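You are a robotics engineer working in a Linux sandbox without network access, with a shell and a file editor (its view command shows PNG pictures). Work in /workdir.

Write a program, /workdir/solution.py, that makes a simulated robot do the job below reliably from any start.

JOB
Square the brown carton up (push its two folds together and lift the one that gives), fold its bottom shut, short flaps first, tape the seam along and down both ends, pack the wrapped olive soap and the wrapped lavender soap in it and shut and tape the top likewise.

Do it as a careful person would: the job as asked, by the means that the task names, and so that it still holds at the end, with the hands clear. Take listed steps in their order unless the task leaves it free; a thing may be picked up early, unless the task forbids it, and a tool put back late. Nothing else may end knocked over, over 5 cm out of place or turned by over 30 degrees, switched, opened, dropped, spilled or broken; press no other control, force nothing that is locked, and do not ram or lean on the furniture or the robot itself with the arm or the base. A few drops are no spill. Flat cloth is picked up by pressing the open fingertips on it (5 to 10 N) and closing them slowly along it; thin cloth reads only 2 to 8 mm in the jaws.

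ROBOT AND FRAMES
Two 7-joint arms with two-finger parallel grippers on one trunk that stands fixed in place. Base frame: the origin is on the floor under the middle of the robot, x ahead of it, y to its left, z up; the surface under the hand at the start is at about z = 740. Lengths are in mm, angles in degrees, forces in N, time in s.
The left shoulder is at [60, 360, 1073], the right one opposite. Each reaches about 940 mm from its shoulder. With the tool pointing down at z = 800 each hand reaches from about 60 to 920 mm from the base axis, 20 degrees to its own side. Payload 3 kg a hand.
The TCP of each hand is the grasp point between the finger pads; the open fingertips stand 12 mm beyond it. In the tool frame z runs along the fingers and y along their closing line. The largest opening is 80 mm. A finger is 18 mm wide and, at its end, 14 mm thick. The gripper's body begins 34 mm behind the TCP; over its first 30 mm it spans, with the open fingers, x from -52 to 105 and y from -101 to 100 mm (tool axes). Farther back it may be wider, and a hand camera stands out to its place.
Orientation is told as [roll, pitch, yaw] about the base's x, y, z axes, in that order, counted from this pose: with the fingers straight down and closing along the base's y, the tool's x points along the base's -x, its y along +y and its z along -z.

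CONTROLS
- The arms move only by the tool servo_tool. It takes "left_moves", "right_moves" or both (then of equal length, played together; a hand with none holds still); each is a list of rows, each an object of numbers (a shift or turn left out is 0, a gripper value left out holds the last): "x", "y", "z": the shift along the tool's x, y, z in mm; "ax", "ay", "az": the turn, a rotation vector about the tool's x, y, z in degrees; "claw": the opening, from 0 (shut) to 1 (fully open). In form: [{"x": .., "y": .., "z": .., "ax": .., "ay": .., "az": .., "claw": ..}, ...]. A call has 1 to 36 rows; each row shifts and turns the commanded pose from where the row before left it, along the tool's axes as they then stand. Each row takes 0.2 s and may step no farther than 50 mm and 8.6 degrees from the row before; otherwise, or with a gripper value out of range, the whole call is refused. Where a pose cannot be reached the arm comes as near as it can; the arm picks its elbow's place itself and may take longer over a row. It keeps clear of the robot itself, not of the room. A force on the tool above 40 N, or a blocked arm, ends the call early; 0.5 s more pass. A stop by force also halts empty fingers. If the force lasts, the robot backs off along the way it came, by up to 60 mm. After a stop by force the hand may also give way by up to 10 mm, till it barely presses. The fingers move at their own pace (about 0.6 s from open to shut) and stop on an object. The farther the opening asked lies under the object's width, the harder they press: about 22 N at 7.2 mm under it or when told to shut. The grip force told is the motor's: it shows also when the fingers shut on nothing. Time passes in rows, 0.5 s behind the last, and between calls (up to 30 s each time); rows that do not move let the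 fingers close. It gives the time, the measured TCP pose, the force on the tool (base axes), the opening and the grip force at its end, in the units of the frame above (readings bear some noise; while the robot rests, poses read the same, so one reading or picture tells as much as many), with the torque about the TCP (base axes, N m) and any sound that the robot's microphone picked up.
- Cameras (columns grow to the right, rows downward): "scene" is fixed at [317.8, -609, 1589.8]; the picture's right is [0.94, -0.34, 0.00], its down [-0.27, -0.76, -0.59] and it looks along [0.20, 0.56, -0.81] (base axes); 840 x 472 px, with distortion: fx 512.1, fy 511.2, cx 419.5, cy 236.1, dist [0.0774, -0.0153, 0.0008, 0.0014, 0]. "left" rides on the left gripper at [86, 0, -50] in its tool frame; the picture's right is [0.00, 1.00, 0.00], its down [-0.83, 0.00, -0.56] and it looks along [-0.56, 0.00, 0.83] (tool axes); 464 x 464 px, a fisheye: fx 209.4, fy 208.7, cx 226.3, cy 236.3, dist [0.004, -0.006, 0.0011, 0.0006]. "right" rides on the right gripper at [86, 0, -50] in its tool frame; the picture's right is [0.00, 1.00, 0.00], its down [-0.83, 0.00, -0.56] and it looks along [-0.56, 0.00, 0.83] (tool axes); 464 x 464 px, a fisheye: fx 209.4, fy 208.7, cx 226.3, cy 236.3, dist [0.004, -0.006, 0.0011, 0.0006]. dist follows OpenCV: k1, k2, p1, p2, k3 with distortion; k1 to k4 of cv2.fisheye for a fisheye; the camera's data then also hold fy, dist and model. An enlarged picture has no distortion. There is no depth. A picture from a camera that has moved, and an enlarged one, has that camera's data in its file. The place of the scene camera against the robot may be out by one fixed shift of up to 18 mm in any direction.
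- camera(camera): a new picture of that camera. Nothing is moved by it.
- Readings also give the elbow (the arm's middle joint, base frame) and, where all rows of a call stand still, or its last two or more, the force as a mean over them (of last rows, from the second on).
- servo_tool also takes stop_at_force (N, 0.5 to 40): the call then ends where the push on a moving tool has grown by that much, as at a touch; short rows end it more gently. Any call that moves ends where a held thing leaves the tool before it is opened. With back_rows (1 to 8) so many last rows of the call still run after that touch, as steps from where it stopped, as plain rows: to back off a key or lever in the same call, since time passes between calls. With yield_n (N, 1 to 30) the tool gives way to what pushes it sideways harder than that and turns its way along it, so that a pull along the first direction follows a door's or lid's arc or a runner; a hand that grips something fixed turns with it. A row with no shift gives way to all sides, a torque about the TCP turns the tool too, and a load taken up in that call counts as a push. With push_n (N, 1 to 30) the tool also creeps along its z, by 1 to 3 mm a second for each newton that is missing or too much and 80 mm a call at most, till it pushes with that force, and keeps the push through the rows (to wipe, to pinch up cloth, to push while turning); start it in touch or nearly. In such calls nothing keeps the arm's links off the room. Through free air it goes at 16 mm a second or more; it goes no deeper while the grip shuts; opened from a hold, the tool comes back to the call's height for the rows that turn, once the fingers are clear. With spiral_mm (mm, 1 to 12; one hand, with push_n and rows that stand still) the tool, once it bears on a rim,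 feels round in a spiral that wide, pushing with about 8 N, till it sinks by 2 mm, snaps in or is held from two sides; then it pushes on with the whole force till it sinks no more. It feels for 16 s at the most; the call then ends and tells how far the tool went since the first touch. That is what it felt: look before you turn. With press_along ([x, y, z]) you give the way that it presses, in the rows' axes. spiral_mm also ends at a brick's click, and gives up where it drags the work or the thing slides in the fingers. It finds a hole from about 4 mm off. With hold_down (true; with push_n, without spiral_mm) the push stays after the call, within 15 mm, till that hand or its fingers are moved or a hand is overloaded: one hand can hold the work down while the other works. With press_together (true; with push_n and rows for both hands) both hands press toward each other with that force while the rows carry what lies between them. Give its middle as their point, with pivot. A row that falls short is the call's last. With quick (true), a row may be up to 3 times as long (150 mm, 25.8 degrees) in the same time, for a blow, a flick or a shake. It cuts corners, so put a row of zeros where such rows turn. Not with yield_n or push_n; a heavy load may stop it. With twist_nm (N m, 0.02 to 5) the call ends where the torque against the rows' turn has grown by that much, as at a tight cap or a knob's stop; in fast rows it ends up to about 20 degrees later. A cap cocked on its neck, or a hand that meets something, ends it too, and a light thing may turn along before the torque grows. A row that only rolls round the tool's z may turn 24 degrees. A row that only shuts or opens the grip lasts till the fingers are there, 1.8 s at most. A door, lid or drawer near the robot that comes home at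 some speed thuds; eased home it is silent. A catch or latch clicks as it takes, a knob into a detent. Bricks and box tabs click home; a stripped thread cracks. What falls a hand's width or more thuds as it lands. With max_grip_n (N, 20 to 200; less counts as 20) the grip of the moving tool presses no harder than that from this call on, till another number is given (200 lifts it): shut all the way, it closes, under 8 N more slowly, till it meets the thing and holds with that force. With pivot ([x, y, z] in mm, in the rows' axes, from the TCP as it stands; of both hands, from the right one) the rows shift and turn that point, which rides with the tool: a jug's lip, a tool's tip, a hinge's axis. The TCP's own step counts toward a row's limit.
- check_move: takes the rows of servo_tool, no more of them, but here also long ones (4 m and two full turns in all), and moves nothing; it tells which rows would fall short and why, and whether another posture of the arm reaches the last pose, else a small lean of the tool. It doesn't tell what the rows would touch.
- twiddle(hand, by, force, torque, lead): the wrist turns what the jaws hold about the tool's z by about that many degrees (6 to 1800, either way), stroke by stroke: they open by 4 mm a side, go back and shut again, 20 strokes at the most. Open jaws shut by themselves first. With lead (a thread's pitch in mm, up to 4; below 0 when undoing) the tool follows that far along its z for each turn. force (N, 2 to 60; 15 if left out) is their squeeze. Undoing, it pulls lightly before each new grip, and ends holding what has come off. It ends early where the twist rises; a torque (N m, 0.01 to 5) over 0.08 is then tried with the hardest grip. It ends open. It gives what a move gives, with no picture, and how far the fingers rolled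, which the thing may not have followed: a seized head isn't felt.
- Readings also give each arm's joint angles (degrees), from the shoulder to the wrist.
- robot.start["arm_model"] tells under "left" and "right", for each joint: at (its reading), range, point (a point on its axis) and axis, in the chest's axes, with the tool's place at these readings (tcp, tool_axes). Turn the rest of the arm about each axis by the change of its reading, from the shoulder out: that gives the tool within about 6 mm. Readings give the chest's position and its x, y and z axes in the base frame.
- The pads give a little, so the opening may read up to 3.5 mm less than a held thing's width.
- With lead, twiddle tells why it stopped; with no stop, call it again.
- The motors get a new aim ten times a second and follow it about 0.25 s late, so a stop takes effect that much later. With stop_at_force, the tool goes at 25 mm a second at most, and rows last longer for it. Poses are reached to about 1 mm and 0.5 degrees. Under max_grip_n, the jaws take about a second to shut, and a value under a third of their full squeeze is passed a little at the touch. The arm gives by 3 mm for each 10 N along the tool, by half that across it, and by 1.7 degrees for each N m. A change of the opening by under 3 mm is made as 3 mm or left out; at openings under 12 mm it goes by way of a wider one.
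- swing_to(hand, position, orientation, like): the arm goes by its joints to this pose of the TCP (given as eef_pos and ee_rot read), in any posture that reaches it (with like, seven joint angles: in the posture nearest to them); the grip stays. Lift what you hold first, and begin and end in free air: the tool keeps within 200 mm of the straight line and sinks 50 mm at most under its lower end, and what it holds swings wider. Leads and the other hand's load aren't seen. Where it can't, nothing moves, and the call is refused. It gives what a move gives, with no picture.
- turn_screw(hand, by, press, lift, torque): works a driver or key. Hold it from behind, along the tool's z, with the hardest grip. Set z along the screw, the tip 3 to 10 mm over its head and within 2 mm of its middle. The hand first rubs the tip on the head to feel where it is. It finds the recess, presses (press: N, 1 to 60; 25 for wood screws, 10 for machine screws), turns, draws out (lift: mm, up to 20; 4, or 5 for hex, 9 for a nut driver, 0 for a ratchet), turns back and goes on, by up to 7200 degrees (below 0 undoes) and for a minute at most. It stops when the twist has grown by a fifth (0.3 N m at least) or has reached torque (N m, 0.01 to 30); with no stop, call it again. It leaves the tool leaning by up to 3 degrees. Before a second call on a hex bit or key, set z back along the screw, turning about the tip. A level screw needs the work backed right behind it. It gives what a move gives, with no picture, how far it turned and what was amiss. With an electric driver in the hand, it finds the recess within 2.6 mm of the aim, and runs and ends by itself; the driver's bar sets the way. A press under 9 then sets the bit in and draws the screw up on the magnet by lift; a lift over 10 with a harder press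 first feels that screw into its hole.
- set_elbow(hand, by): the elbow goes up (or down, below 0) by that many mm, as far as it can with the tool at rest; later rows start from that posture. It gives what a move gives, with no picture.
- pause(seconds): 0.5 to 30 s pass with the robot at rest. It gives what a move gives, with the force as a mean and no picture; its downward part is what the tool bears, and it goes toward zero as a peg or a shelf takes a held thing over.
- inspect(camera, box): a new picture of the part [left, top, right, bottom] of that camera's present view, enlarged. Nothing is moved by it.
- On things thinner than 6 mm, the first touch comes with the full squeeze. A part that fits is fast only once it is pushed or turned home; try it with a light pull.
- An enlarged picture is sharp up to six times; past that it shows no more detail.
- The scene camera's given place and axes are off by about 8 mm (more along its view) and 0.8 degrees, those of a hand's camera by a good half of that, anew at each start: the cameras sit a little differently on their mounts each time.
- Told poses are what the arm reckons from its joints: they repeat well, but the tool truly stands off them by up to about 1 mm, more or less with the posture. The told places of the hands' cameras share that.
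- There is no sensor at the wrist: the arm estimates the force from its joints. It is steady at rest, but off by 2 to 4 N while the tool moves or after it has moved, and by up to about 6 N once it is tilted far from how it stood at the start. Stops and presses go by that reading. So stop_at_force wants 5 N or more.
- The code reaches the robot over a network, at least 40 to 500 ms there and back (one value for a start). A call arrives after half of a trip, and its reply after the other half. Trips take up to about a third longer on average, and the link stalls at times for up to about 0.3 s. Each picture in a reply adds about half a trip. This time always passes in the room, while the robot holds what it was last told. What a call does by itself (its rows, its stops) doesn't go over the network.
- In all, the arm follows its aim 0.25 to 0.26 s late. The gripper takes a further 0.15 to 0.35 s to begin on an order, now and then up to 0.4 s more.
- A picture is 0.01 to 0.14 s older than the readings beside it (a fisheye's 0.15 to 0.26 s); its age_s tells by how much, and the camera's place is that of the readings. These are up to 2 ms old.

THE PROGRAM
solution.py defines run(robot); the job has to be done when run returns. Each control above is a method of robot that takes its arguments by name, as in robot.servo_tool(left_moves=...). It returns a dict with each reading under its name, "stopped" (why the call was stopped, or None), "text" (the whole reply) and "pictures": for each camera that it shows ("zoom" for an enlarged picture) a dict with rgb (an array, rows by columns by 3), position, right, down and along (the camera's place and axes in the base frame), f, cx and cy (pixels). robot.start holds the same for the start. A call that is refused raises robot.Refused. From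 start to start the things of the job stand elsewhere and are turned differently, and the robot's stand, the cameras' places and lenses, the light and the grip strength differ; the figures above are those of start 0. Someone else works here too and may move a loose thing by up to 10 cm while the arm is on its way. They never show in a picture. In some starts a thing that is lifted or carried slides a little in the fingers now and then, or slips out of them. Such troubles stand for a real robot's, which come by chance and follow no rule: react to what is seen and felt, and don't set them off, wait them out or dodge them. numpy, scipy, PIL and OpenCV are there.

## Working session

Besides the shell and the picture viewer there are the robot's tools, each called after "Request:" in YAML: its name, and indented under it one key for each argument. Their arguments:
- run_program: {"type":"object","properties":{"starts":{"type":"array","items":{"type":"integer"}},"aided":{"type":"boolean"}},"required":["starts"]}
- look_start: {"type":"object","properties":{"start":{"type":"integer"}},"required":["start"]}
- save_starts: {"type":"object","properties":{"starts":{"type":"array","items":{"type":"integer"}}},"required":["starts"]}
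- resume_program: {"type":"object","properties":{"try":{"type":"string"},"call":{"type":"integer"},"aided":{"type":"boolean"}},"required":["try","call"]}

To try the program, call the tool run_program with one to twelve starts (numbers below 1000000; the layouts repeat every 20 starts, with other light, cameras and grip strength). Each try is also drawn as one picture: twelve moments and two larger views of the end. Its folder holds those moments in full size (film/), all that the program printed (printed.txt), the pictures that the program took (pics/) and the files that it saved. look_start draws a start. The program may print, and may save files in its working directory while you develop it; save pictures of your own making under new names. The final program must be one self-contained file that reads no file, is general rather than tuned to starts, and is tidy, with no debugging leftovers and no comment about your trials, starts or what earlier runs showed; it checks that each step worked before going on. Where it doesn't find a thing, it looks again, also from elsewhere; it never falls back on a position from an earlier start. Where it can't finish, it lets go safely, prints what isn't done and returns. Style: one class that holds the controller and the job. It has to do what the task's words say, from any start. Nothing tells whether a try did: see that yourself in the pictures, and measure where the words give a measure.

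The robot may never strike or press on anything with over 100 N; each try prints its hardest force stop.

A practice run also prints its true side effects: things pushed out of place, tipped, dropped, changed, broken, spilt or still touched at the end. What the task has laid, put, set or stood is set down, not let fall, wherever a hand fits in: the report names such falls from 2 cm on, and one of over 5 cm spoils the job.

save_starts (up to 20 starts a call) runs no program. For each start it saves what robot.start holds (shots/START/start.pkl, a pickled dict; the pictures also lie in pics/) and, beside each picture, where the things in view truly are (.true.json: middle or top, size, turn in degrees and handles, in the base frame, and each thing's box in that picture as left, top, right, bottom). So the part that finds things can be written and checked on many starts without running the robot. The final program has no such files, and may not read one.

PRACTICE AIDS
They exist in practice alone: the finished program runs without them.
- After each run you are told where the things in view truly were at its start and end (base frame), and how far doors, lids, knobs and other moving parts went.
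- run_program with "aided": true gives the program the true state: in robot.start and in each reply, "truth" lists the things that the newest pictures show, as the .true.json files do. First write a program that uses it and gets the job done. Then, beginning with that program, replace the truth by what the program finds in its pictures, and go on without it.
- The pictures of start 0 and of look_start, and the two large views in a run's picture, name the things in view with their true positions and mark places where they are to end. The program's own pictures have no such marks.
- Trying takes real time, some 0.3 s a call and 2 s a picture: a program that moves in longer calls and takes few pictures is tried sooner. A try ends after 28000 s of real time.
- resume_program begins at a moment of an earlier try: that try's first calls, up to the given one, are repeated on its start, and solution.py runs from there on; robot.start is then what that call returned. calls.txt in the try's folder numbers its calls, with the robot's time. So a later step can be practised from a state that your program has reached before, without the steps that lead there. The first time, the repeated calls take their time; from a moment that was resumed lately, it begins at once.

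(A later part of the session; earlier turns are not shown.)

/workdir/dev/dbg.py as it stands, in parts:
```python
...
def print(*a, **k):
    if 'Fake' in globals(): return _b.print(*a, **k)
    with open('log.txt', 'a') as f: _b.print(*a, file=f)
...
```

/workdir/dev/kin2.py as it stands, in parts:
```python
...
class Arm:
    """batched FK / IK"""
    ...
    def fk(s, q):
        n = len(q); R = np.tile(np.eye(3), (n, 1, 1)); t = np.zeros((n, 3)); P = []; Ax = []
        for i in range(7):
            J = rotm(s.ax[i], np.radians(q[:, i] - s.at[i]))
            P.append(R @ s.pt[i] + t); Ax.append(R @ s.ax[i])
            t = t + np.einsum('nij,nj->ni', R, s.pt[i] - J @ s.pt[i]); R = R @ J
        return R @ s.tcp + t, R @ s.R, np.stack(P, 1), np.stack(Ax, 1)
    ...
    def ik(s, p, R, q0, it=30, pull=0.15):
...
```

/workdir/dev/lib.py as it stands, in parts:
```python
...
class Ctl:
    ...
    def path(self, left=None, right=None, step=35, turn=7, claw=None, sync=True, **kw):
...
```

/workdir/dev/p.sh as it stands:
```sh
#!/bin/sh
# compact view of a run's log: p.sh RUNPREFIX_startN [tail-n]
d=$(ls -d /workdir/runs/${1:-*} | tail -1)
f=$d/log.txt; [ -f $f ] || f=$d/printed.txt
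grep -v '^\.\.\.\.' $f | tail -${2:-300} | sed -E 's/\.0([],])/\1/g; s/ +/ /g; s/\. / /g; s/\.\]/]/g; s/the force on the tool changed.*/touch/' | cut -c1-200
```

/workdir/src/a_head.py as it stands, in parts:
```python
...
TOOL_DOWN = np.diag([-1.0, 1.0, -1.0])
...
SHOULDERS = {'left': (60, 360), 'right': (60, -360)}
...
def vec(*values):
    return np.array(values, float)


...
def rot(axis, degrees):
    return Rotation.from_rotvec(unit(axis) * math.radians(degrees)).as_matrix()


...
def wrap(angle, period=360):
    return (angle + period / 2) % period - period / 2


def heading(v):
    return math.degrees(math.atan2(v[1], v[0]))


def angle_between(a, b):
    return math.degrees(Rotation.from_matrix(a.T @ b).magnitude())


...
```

View /workdir/runs/047_start5/film.png

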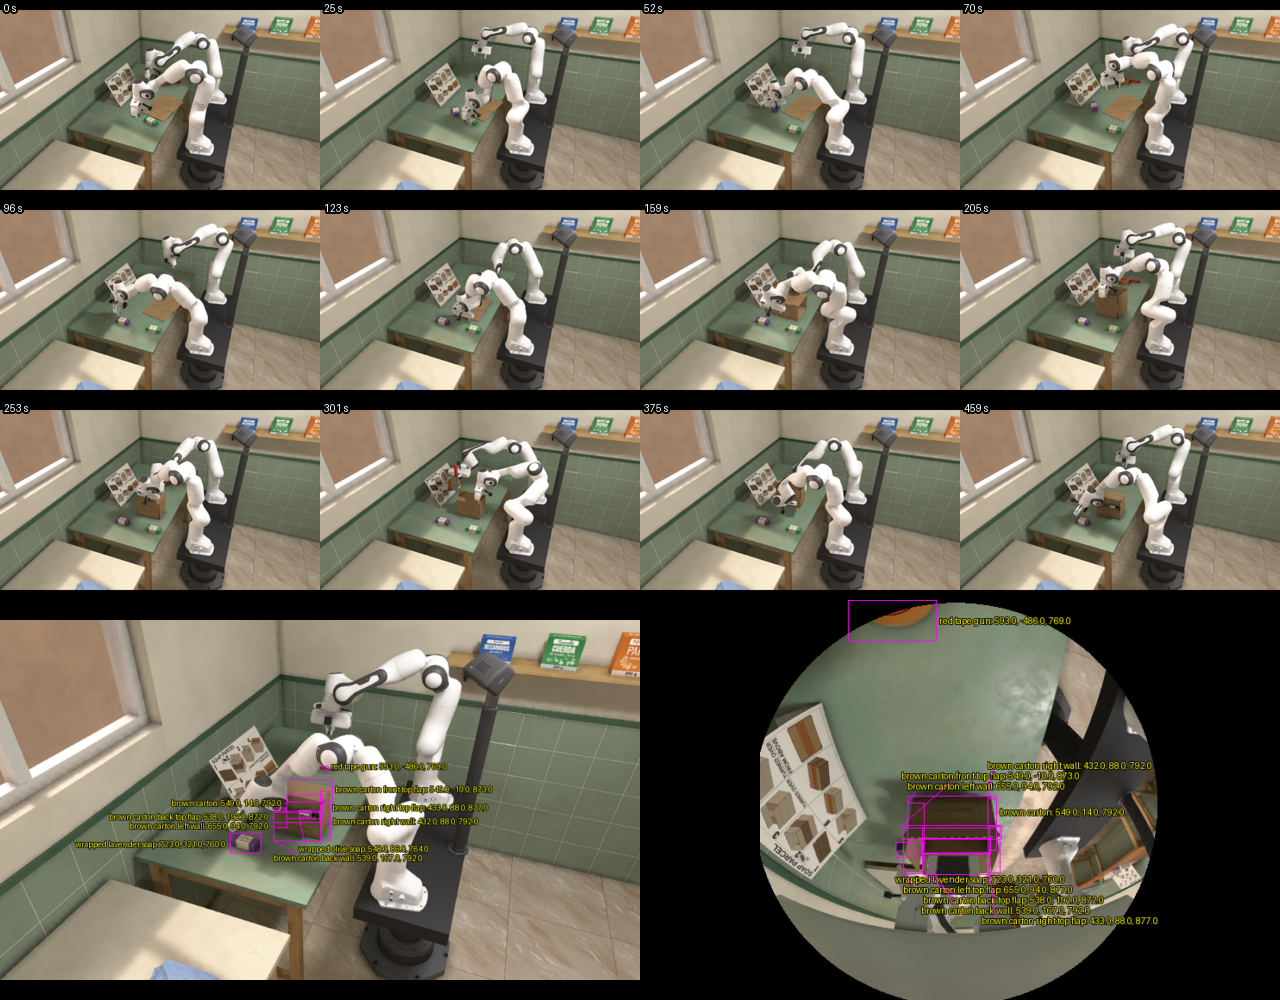

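```bash
cd /workdir; cat > tmp/t.py <<'E'
exec(open('/workdir/dev/off.py').read()); exec(open('/workdir/dev/kin2.py').read())
np.set_printoptions(precision=0, suppress=True, linewidth=200)
A = Arm('left')
def nat(p, R, q3=0):
    b = heading(p[:2] - SHOULDERS['left']); yaw = wrap(heading(-R[:, 0]) + 60) - 60
    q, e, P = A.ik(p[None], R[None], [[-b - q3, 10, q3, 120, 0, 60, yaw - b]], it=40, pull=0); return q[0], e[0], P[0]
for q in ([-97,26,110,130,-12,56,-69], [-65,-29,64,120,42,79,-104], [-131,11,141,131,9,55,-85], [-90,-48,108,113,54,57,-6], [-42,-17,48,121,29,72,-95]):
    q = np.array(q, float); x, R, P, ax = A.fk(q[None]); n, e, _ = nat(x[0], R[0])
    xs, Rs, _, _ = A.fk(np.linspace(q, n, 21)); d = xs - x
    print(q, '->', n, round(e, 1), 'dev', d[np.linalg.norm(d, axis=1).argmax()], 'rot', round(max(angle_between(R[0], r) for r in Rs)))
print('pick poses')
for x, y in ((430, 320), (520, 330), (590, 330), (700, 320), (770, 380)):
    for yaw in (20, 0, -45, -90, -135, -180):
        out = []
        for tilt in (0, 30):
            n, e, P = nat(vec(x, y, 773), rot(Z, yaw) @ rot(Y, tilt) @ TOOL_DOWN); out.append(f'{n} {e:.0f}')
        print(x, y, yaw, *out)
print('place')
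for x, y in ((480, 170), (550, 85), (620, 70)):
    for q3 in (-40, -20, 0, 20, 40, 60):
        n, e, P = nat(vec(x, y + 24, 777), rot(Z, -90) @ rot(Y, 30) @ TOOL_DOWN, q3); print(x, y, n, round(e), 'elbow', P[3], 'wrist', P[5] - (x, y, 0))
E
python3 tmp/t.py; grep -h '\] set ' runs/047*/log.txt | cut -c1-60
```

```text
[-97.  26. 110. 130. -12.  56. -69.] -> [  9.  -8.  -1. 130.  18.  57. -91.] 0.0 dev [ -20.   -2. -118.] rot 15
[ -65.  -29.   64.  120.   42.   79. -104.] -> [ 12. -11.  -1. 122.  16.  66. -85.] 0.0 dev [-14.   1.  53.] rot 5
[-131.   11.  141.  131.    9.   55.  -85.] -> [  9.  -8.  -1. 131.  17.  56. -91.] 0.0 dev [ -8.   1. -79.] rot 9
[-90. -48. 108. 113.  54.  57.  -6.] -> [ 27.  19.  -1. 117.  -3.  40.  29.] 0.0 dev [-25. -24. 292.] rot 25
[-42. -17.  48. 121.  29.  72. -95.] -> [ 13. -11.  -1. 122.  16.  67. -85.] 0.0 dev [-3.  1. 16.] rot 2
pick poses
430 320 20 [  6.  16.   0. 159.   0.   5.  26.] 0 [  2.  22.   1. 140.  15.  47.  10.] 0
430 320 0 [  6.  16.   0. 159.   0.   5.   6.] 0 [  5.  23.   0. 139.   3.  49.   2.] 0
430 320 -45 [  6.  16.   0. 159.   0.   5. -39.] 0 [ 13.  21.  -2. 142. -22.  45. -14.] 0
430 320 -90 [  6.  16.   0. 159.   0.   5. -84.] 0 [ 19.  18.  -7. 149. -56.  33. -24.] 0
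430 320 -135 [   6.   16.    0.  159.    0.    5. -129.] 0 [  20.   17.  -12.  152. -108.   21.  -20.] 0
430 320 -180 [   6.   16.    0.  159.    0.    5. -174.] 0 [  29.   32.  -19.  168.   -3.  -33. -162.] 97
520 330 20 [  4.  23.   0. 143.  -0.  14.  24.] 0 [ -0.  31.   1. 122.  12.  56.  11.] 0
520 330 0 [  4.  23.   0. 143.  -0.  14.   4.] 0 [  3.  32.   0. 121.   2.  58.   2.] 0
520 330 -45 [  4.  23.   0. 143.   0.  14. -41.] 0 [ 11.  30.  -2. 125. -20.  52. -20.] 0
520 330 -90 [  4.  23.   0. 143.   0.  14. -86.] 0 [ 20.  26. -10. 135. -48.  35. -36.] 0
520 330 -135 [   4.   23.    0.  143.    0.   14. -131.] 0 [ 35.  28. -32. 138. -95.  10. -33.] 0
520 330 -180 [   4.   23.    0.  143.    0.   14. -176.] 0 [  16.   32.  -12.  154.   -4.  -33. -168.] 16
590 330 20 [  3.  29.   0. 129.  -0.  21.  23.] 0 [ -1.  40.   1. 106.  10.  63.  13.] 0
590 330 0 [  3.  29.   0. 129.  -0.  21.   3.] 0 [  3.  40.   0. 104.   1.  66.   2.] 0
590 330 -45 [  3.  29.   0. 129.   0.  21. -42.] 0 [ 11.  38.  -2. 110. -19.  59. -23.] 0
590 330 -90 [  3.  29.   0. 129.   0.  21. -87.] 0 [ 19.  33. -10. 123. -41.  38. -44.] 0
590 330 -135 [   3.   29.    0.  129.    0.   21. -132.] 0 [ 40.  36. -38. 131. -67.   4. -57.] 0
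590 330 -180 [   3.   29.    0.  129.    0.   21. -177.] 0 [  11.   35.   -8.  142.   -4.  -27. -170.] 0
700 320 20 [  4.  42.   0. 105.   0.  34.  24.] 0 [-1. 57.  2. 72.  9. 79. 17.] 0
700 320 0 [  4.  42.   0. 105.   0.  34.   4.] 0 [ 3. 59.  0. 68.  1. 82.  3.] 0
700 320 -45 [  4.  42.   0. 105.   0.  34. -41.] 0 [ 11.  54.  -3.  78. -15.  73. -29.] 0
700 320 -90 [  4.  42.   0. 105.   0.  34. -86.] 0 [ 18.  46.  -9.  98. -32.  47. -55.] 0
700 320 -135 [   4.   42.    0.  105.    0.   34. -131.] 0 [ 28.  43. -25. 113. -41.  12. -84.] 0
700 320 -180 [   4.   42.    0.  105.    0.   34. -176.] 0 [   8.   42.   -5.  121.   -3.  -13. -171.] 0
770 380 20 [-2. 52.  0. 85.  0. 43. 18.] 0 [-6. 76.  6. 36.  2. 96. 16.] 19
770 380 0 [-2. 52.  0. 85.  0. 43. -2.] 0 [-1. 76. -1. 36. -0. 98. -1.] 24
770 380 -45 [ -2.  52.   0.  85.   0.  43. -47.] 0 [  6.  72.  -5.  46. -15.  86. -37.] 0
770 380 -90 [ -2.  52.   0.  85.   0.  43. -92.] 0 [ 12.  55. -10.  81. -29.  51. -65.] 0
770 380 -135 [  -2.   52.    0.   85.    0.   43. -137.] 0 [  17.   50.  -20.   99.  -31.   15. -100.] 0
770 380 -180 [  -2.   52.    0.   85.    0.   43. -182.] 0 [  -3.   49.    2.  106.    1.   -5. -184.] 0
place
480 170 [ 68.  32. -37. 135. -11.  36. -47.] 0 elbow [ 190.  172. 1306.] wrist [-65. -28. 986.]
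480 170 [ 52.  28. -22. 134. -25.  39. -37.] 0 elbow [ 217.  212. 1318.] wrist [-53. -19. 991.]
480 170 [ 34.  26.  -6. 133. -36.  43. -30.] 0 elbow [ 240.  249. 1322.] wrist [-44. -13. 994.]
480 170 [ 17.  26.  11. 132. -45.  47. -24.] 0 elbow [ 259.  283. 1320.] wrist [-36. -10. 996.]
480 170 [  3.  29.  25. 131. -52.  52. -20.] 0 elbow [ 275.  316. 1314.] wrist [-30.  -8. 998.]
480 170 [ -7.  32.  35. 131. -57.  56. -17.] 0 elbow [ 288.  342. 1306.] wrist [-26.  -7. 998.]
550 85 [ 67.  44. -35. 113.  -0.  48. -53.] 0 elbow [ 207.  131. 1254.] wrist [-70. -34. 983.]
550 85 [ 53.  39. -21. 112. -15.  49. -43.] 0 elbow [ 238.  170. 1270.] wrist [-60. -24. 988.]
550 85 [ 38.  37.  -5. 111. -28.  53. -35.] 0 elbow [ 266.  208. 1275.] wrist [-51. -17. 992.]
550 85 [ 24.  38.  10. 110. -38.  57. -29.] 0 elbow [ 289.  243. 1273.] wrist [-43. -13. 995.]
550 85 [ 12.  40.  23. 110. -46.  61. -24.] 0 elbow [ 309.  274. 1266.] wrist [-36. -10. 996.]
550 85 [  4.  43.  32. 109. -52.  65. -21.] 0 elbow [ 322.  297. 1257.] wrist [-32.  -9. 997.]
620 70 [ 61.  53. -35.  96.   3.  55. -58.] 0 elbow [ 242.  126. 1210.] wrist [-74. -39. 980.]
620 70 [ 50.  48. -21.  96. -11.  56. -49.] 0 elbow [ 268.  161. 1226.] wrist [-67. -30. 985.]
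620 70 [ 36.  46.  -6.  95. -25.  59. -41.] 0 elbow [ 294.  198. 1234.] wrist [-58. -22. 989.]
620 70 [ 24.  46.   9.  94. -37.  63. -35.] 0 elbow [ 316.  233. 1232.] wrist [-51. -17. 992.]
620 70 [ 14.  49.  21.  93. -46.  67. -31.] 0 elbow [ 332.  262. 1224.] wrist [-45. -14. 994.]
620 70 [  7.  51.  30.  92. -52.  71. -28.] 0 elbow [ 343.  282. 1216.] wrist [-41. -12. 995.]
[235|499s] set 745.8 51.8 C [556.0, 7.0, 794.0] y-178.0 t90 
[239|429s] set 748.3 51.8 C [553.0, 0.0, 794.0] y-175.0 t91 
[261|467s] set 787.7 51.8 C [553.0, -1.0, 793.0] y-175.0 t90
[238|424s] set 753.5 51.9 C [538.0, 9.0, 792.0] y180.0 t88 W
[225|403s] set 752.8 52.0 C [557.0, 12.0, 792.0] y-176.0 t90
[245|435s] set 752.0 52.0 C [549.0, 14.0, 792.0] y-178.0 t90
```

```bash
cd /workdir; for s in 0 2 5 13 10; do ls runs/047_start$s/pics/*_right.png | awk -F/ '$4>"230"' | tr '\n' ' ' | sed 's#runs/047_start[0-9]*/pics/##g'; echo; done; grep -h 'leant on\|blocked' runs/047*/log.txt
```

```text
231_right.png 235_right.png 242_right.png 257_right.png 265_right.png 280_right.png 290_right.png 
241_right.png 250_right.png 264_right.png 274_right.png 
236_right.png 241_right.png 248_right.png 262_right.png 271_right.png 285_right.png 295_right.png 
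231_right.png 238_right.png 253_right.png 261_right.png 276_right.png 285_right.png 
241_right.png 250_right.png 278_right.png 287_right.png 301_right.png 311_right.png 322_right.png 330_right.png 334_right.png 337_right.png 342_right.png 345_right.png 348_right.png 351_right.png 353_right.png 358_right.png 362_right.png 364_right.png 366_right.png 
   >> 238 the left forearm leant on something, up to 45 N
   STOP 238 stopped in row 26 (left hand): the arm was blocked (forearm on something ou FL [-1.  1. -0.] FR [ 1.  0. -1.]
   >> 240 the left forearm leant on something, up to 13 N
   >> 225 the left forearm leant on something, up to 45 N
   STOP 225 stopped in row 26 (left hand): the arm was blocked (forearm on something ou FL [ 1.  1. -3.] FR [-0.  0.  0.]
   >> 227 the left forearm leant on something, up to 14 N
   >> 228 the left forearm leant on something, up to 7 N
   >> 245 the left forearm leant on something, up to 49 N
   STOP 245 stopped in row 26 (left hand): the arm was blocked (forearm on something ou FL [-2. -1. -1.] FR [ 0.  1. -1.]
   >> 247 the left forearm leant on something, up to 21 N
```

```bash
cd /workdir; python3 - <<'E'
import cv2, numpy as np
fs = ['047_start0/pics/280_right', '047_start2/pics/264_right', '047_start5/pics/285_right', '047_start13/pics/276_right', '047_start10/pics/278_right', '047_start10/pics/301_right']
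ims = [cv2.resize(cv2.imread(f'runs/{f}.png')[60:330, 90:360], None, fx=1.8, fy=1.8, interpolation=cv2.INTER_CUBIC) for f in fs]
cv2.imwrite('tmp/a.jpg', np.vstack([np.hstack(ims[:3]), np.hstack(ims[3:])]))
E
```

```text
(no output)
```

View /workdir/tmp/a.jpg

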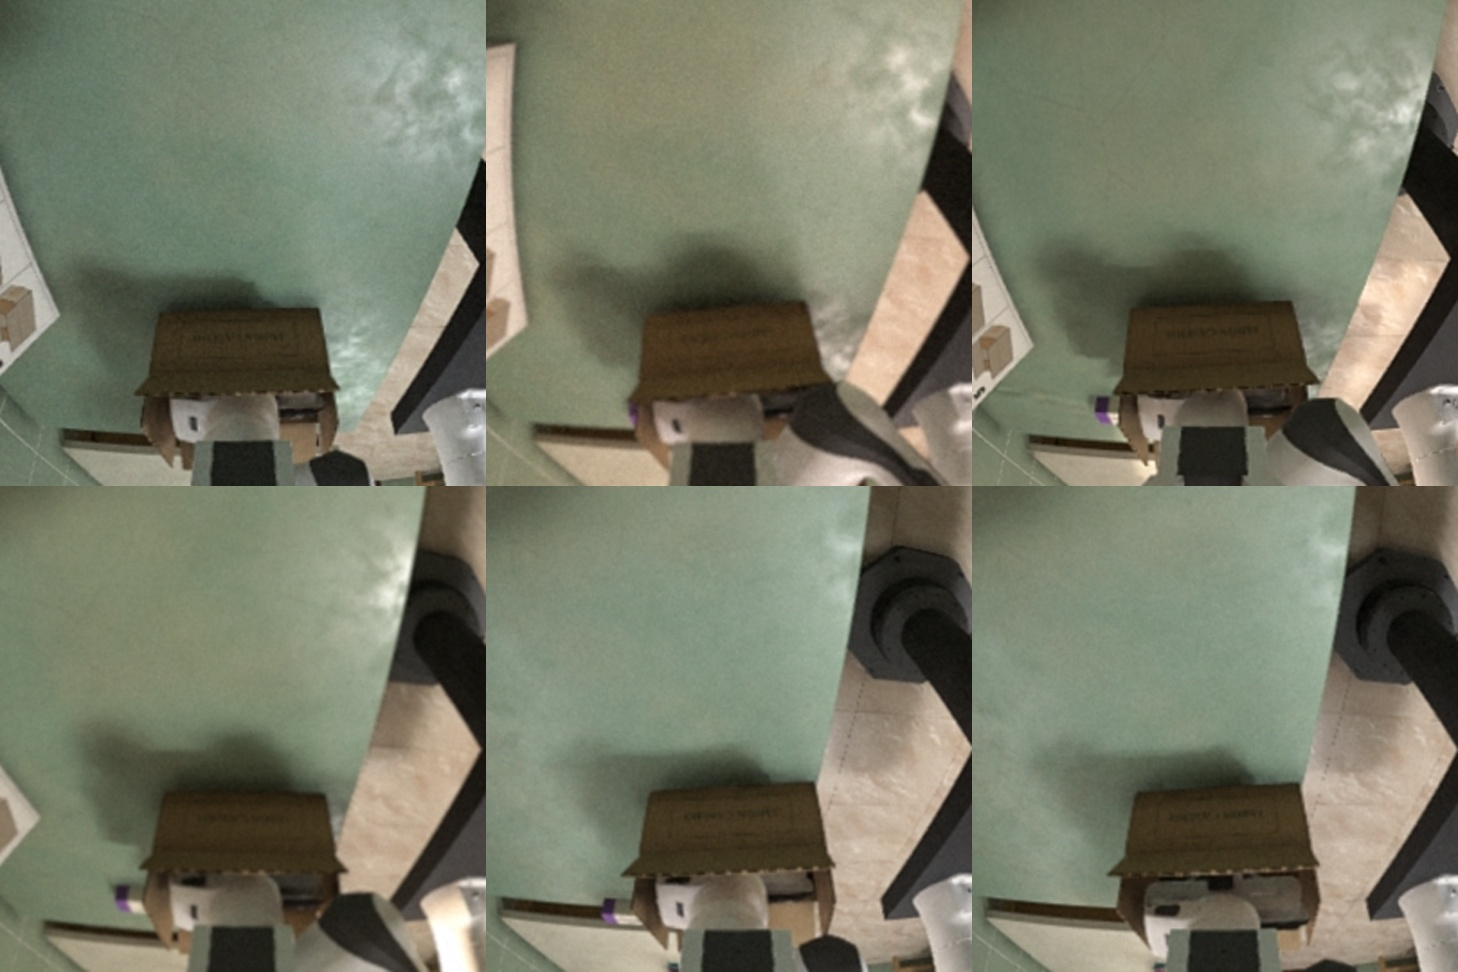

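```bash
cd /workdir; grep -h -B1 swing_to runs/*/calls.txt | head -12; cat dev/ed.py; grep -n 'swing\|raise_elbows\|hover(\|watch(' src/*.py | cut -c1-150; grep -h -E '^(olive|lavender) ' runs/04[67]*/log.txt | head -0; for d in runs/04[4567]*; do python3 - $d <<'E'
import sys, re, os
f = sys.argv[1] + '/log.txt'
if os.path.exists(f):
    out = []
    for l in open(f):
        m = re.match(r'(olive|lavender|gun|flat) \[\s*([-\d.]+)\s+([-\d.]+)', l)
        if m: out.append(f'{m[1][0]}{float(m[2]):.0f},{float(m[3]):.0f}')
    print(sys.argv[1][5:], *out)
E
done
```

```text
def sub(f, a, b):
    f = '/workdir/src/' + f if '/' not in f else f
    s = open(f).read(); assert s.count(a) == 1, (f, s.count(a), a[:60]); open(f, 'w').write(s.replace(a, b))
def cut(f, a, b, new):
    """replace from the start of a up to (not including) b"""
    f = '/workdir/src/' + f if '/' not in f else f
    s = open(f).read(); i = s.index(a); j = s.index(b, i + 1) if b else len(s); open(f, 'w').write(s[:i] + new + s[j:])
src/b_ctl.py:86:    def swing(self, hand, pose, **options):
src/b_ctl.py:106:    def raise_elbows(self):
src/c_survey.py:81:    def hover(self, hand, place, ahead=0):
src/c_survey.py:82:        self.swing(hand, (placed(place, (ahead, 0, 220)), rot(Z, place[2]) @ rot(Y, 15) @ TOOL_DOWN), opening=70)
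src/c_survey.py:88:                self.hover(hand, last, ahead)
src/c_survey.py:114:        self.swing('left', raised(grip, 150), opening=70)
src/c_survey.py:131:        if self.swing('left', raised(grip, 50), step=25) and self.move(left=[raised(grip, 12)], step=15):
src/d_square.py:63:    def watch(self, middle, height):
src/d_square.py:67:        self.raise_elbows()
src/d_square.py:72:        views = self.watch(guess, TABLE + 150)
src/e_shut.py:6:            views = self.watch(self.carton, self.rim)
src/g_pack.py:23:        """Lay a soap across the middle of the carton, clear of the short flaps' swing."""
src/g_pack.py:44:            self.hover('left', self.carton - (0, 0, 90))
045_start1
046_start1 f624,-138 o587,152 l736,172 g694,-539 l734,173 l739,311 o586,154 o588,412 f622,-137 f569,8 f574,9 f569,5 g691,-537
046_start10 f700,-240 o598,106 l710,35 g693,-637 o597,108 o698,311 l709,38 l712,381 f700,-238 f571,4 g702,-651 g701,-649 g691,-636
046_start12 f489,-297 o438,-49 l636,20 g593,-586 o436,-50 o424,319 l634,20 l691,312 l693,321 f486,-296 f558,6 g592,-587
046_start19 f338,-82 o578,202 l444,174 g492,-486 l442,172 l621,398 o578,201 o754,398 f339,-81 f480,95 g491,-487
046_start3 f636,-152 o596,250 l752,146 g694,-487 o597,250 o698,308 l750,148 l754,398 f636,-151 f572,-1 g690,-486
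046_start8 f463,-300 o335,57 l468,103 g492,-637 l469,104 l427,322 o336,59 o694,320 f464,-296 f562,8 g490,-636
047_start0 f433,-186 o424,80 l569,49 g544,-585 l569,50 l694,319 o423,79 o425,319 f432,-186 f562,14 g541,-585 g537,-597 o425,319 l694,319
047_start10 f700,-240 o598,106 l710,36 g693,-638 o598,107 o699,310 l709,38 l772,381 f700,-239 f570,2 g691,-634 o699,310 o693,301 l772,381 g693,-637
047_start13 f667,-161 o493,189 l735,192 g641,-488 o494,190 o502,422 l734,193 l740,322 f666,-159 f564,10 g640,-484 g623,-504 o502,422 l740,322
047_start2 f443,-196 o456,97 l669,69 g593,-588 o455,96 o425,321 l667,70 l693,322 f444,-195 f560,13 g592,-587 o425,321 l693,322
047_start4 f668,-318 o558,168 l596,16 g643,-640 l593,15 l697,323 o558,170 o444,300 f668,-315
047_start5 f466,-27 o490,229 l678,149 g592,-486 o489,229 o426,322 l676,148 l729,86 l724,323 f465,-28 f559,13 g590,-486 o426,322 l723,324
```

```bash
cd /workdir; sh dev/p.sh 047_start5 | sed -n '/== 1 /,/== 2/p'; grep -l swing_to runs/*/solution.py | head -3; grep -h -B1 swing runs/*/calls.txt | head; grep -E '^ *(2[89]|3[0-9]|4[0-5]) ' runs/047_start5/calls.txt | tr '\n' ';'
```

```text
== 1 survey call 13
olive [488.8 228.7 -16.2 40 ] [489 226 164]
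park olive [488.8 228.7 -16.2 40 ] [425 320 0]
 STOP 24 stopped in row 4 (left hand): touch
olive [426.2 322.1 0.3 40 ] [ 427 320 -180]
park olive [426.2 322.1 0.3 40 ] [426.2 322.1 0.3]
lavender [676.5 147.9 -55 40 ] [676 146 125]
park lavender [676.5 147.9 -55 40 ] [ 695 320 -180]
 lavender grades [80 71]
lavender [728.6 85.5 -54.7 40 ] [729 83 125]
park lavender [728.6 85.5 -54.7 40 ] [ 725 320 -180]
lavender [ 724.3 323.2 -181.3 40 ] [723 321 0]
park lavender [ 724.3 323.2 -181.3 40 ] [ 724.3 323.2 -181.3]
== 2 park_soaps call 66
28 41.9 s pause;29 42.0 s camera;30 46.2 s servo_tool;31 47.3 s pause;32 47.4 s camera;33 50.4 s servo_tool;34 51.8 s servo_tool;35 53.6 s servo_tool;36 55.7 s servo_tool;37 57.5 s servo_tool;38 59.1 s servo_tool;39 60.7 s servo_tool;40 61.8 s pause;41 61.9 s camera;42 63.5 s servo_tool;43 66.9 s servo_tool;44 68.0 s pause;45 68.1 s camera;
```

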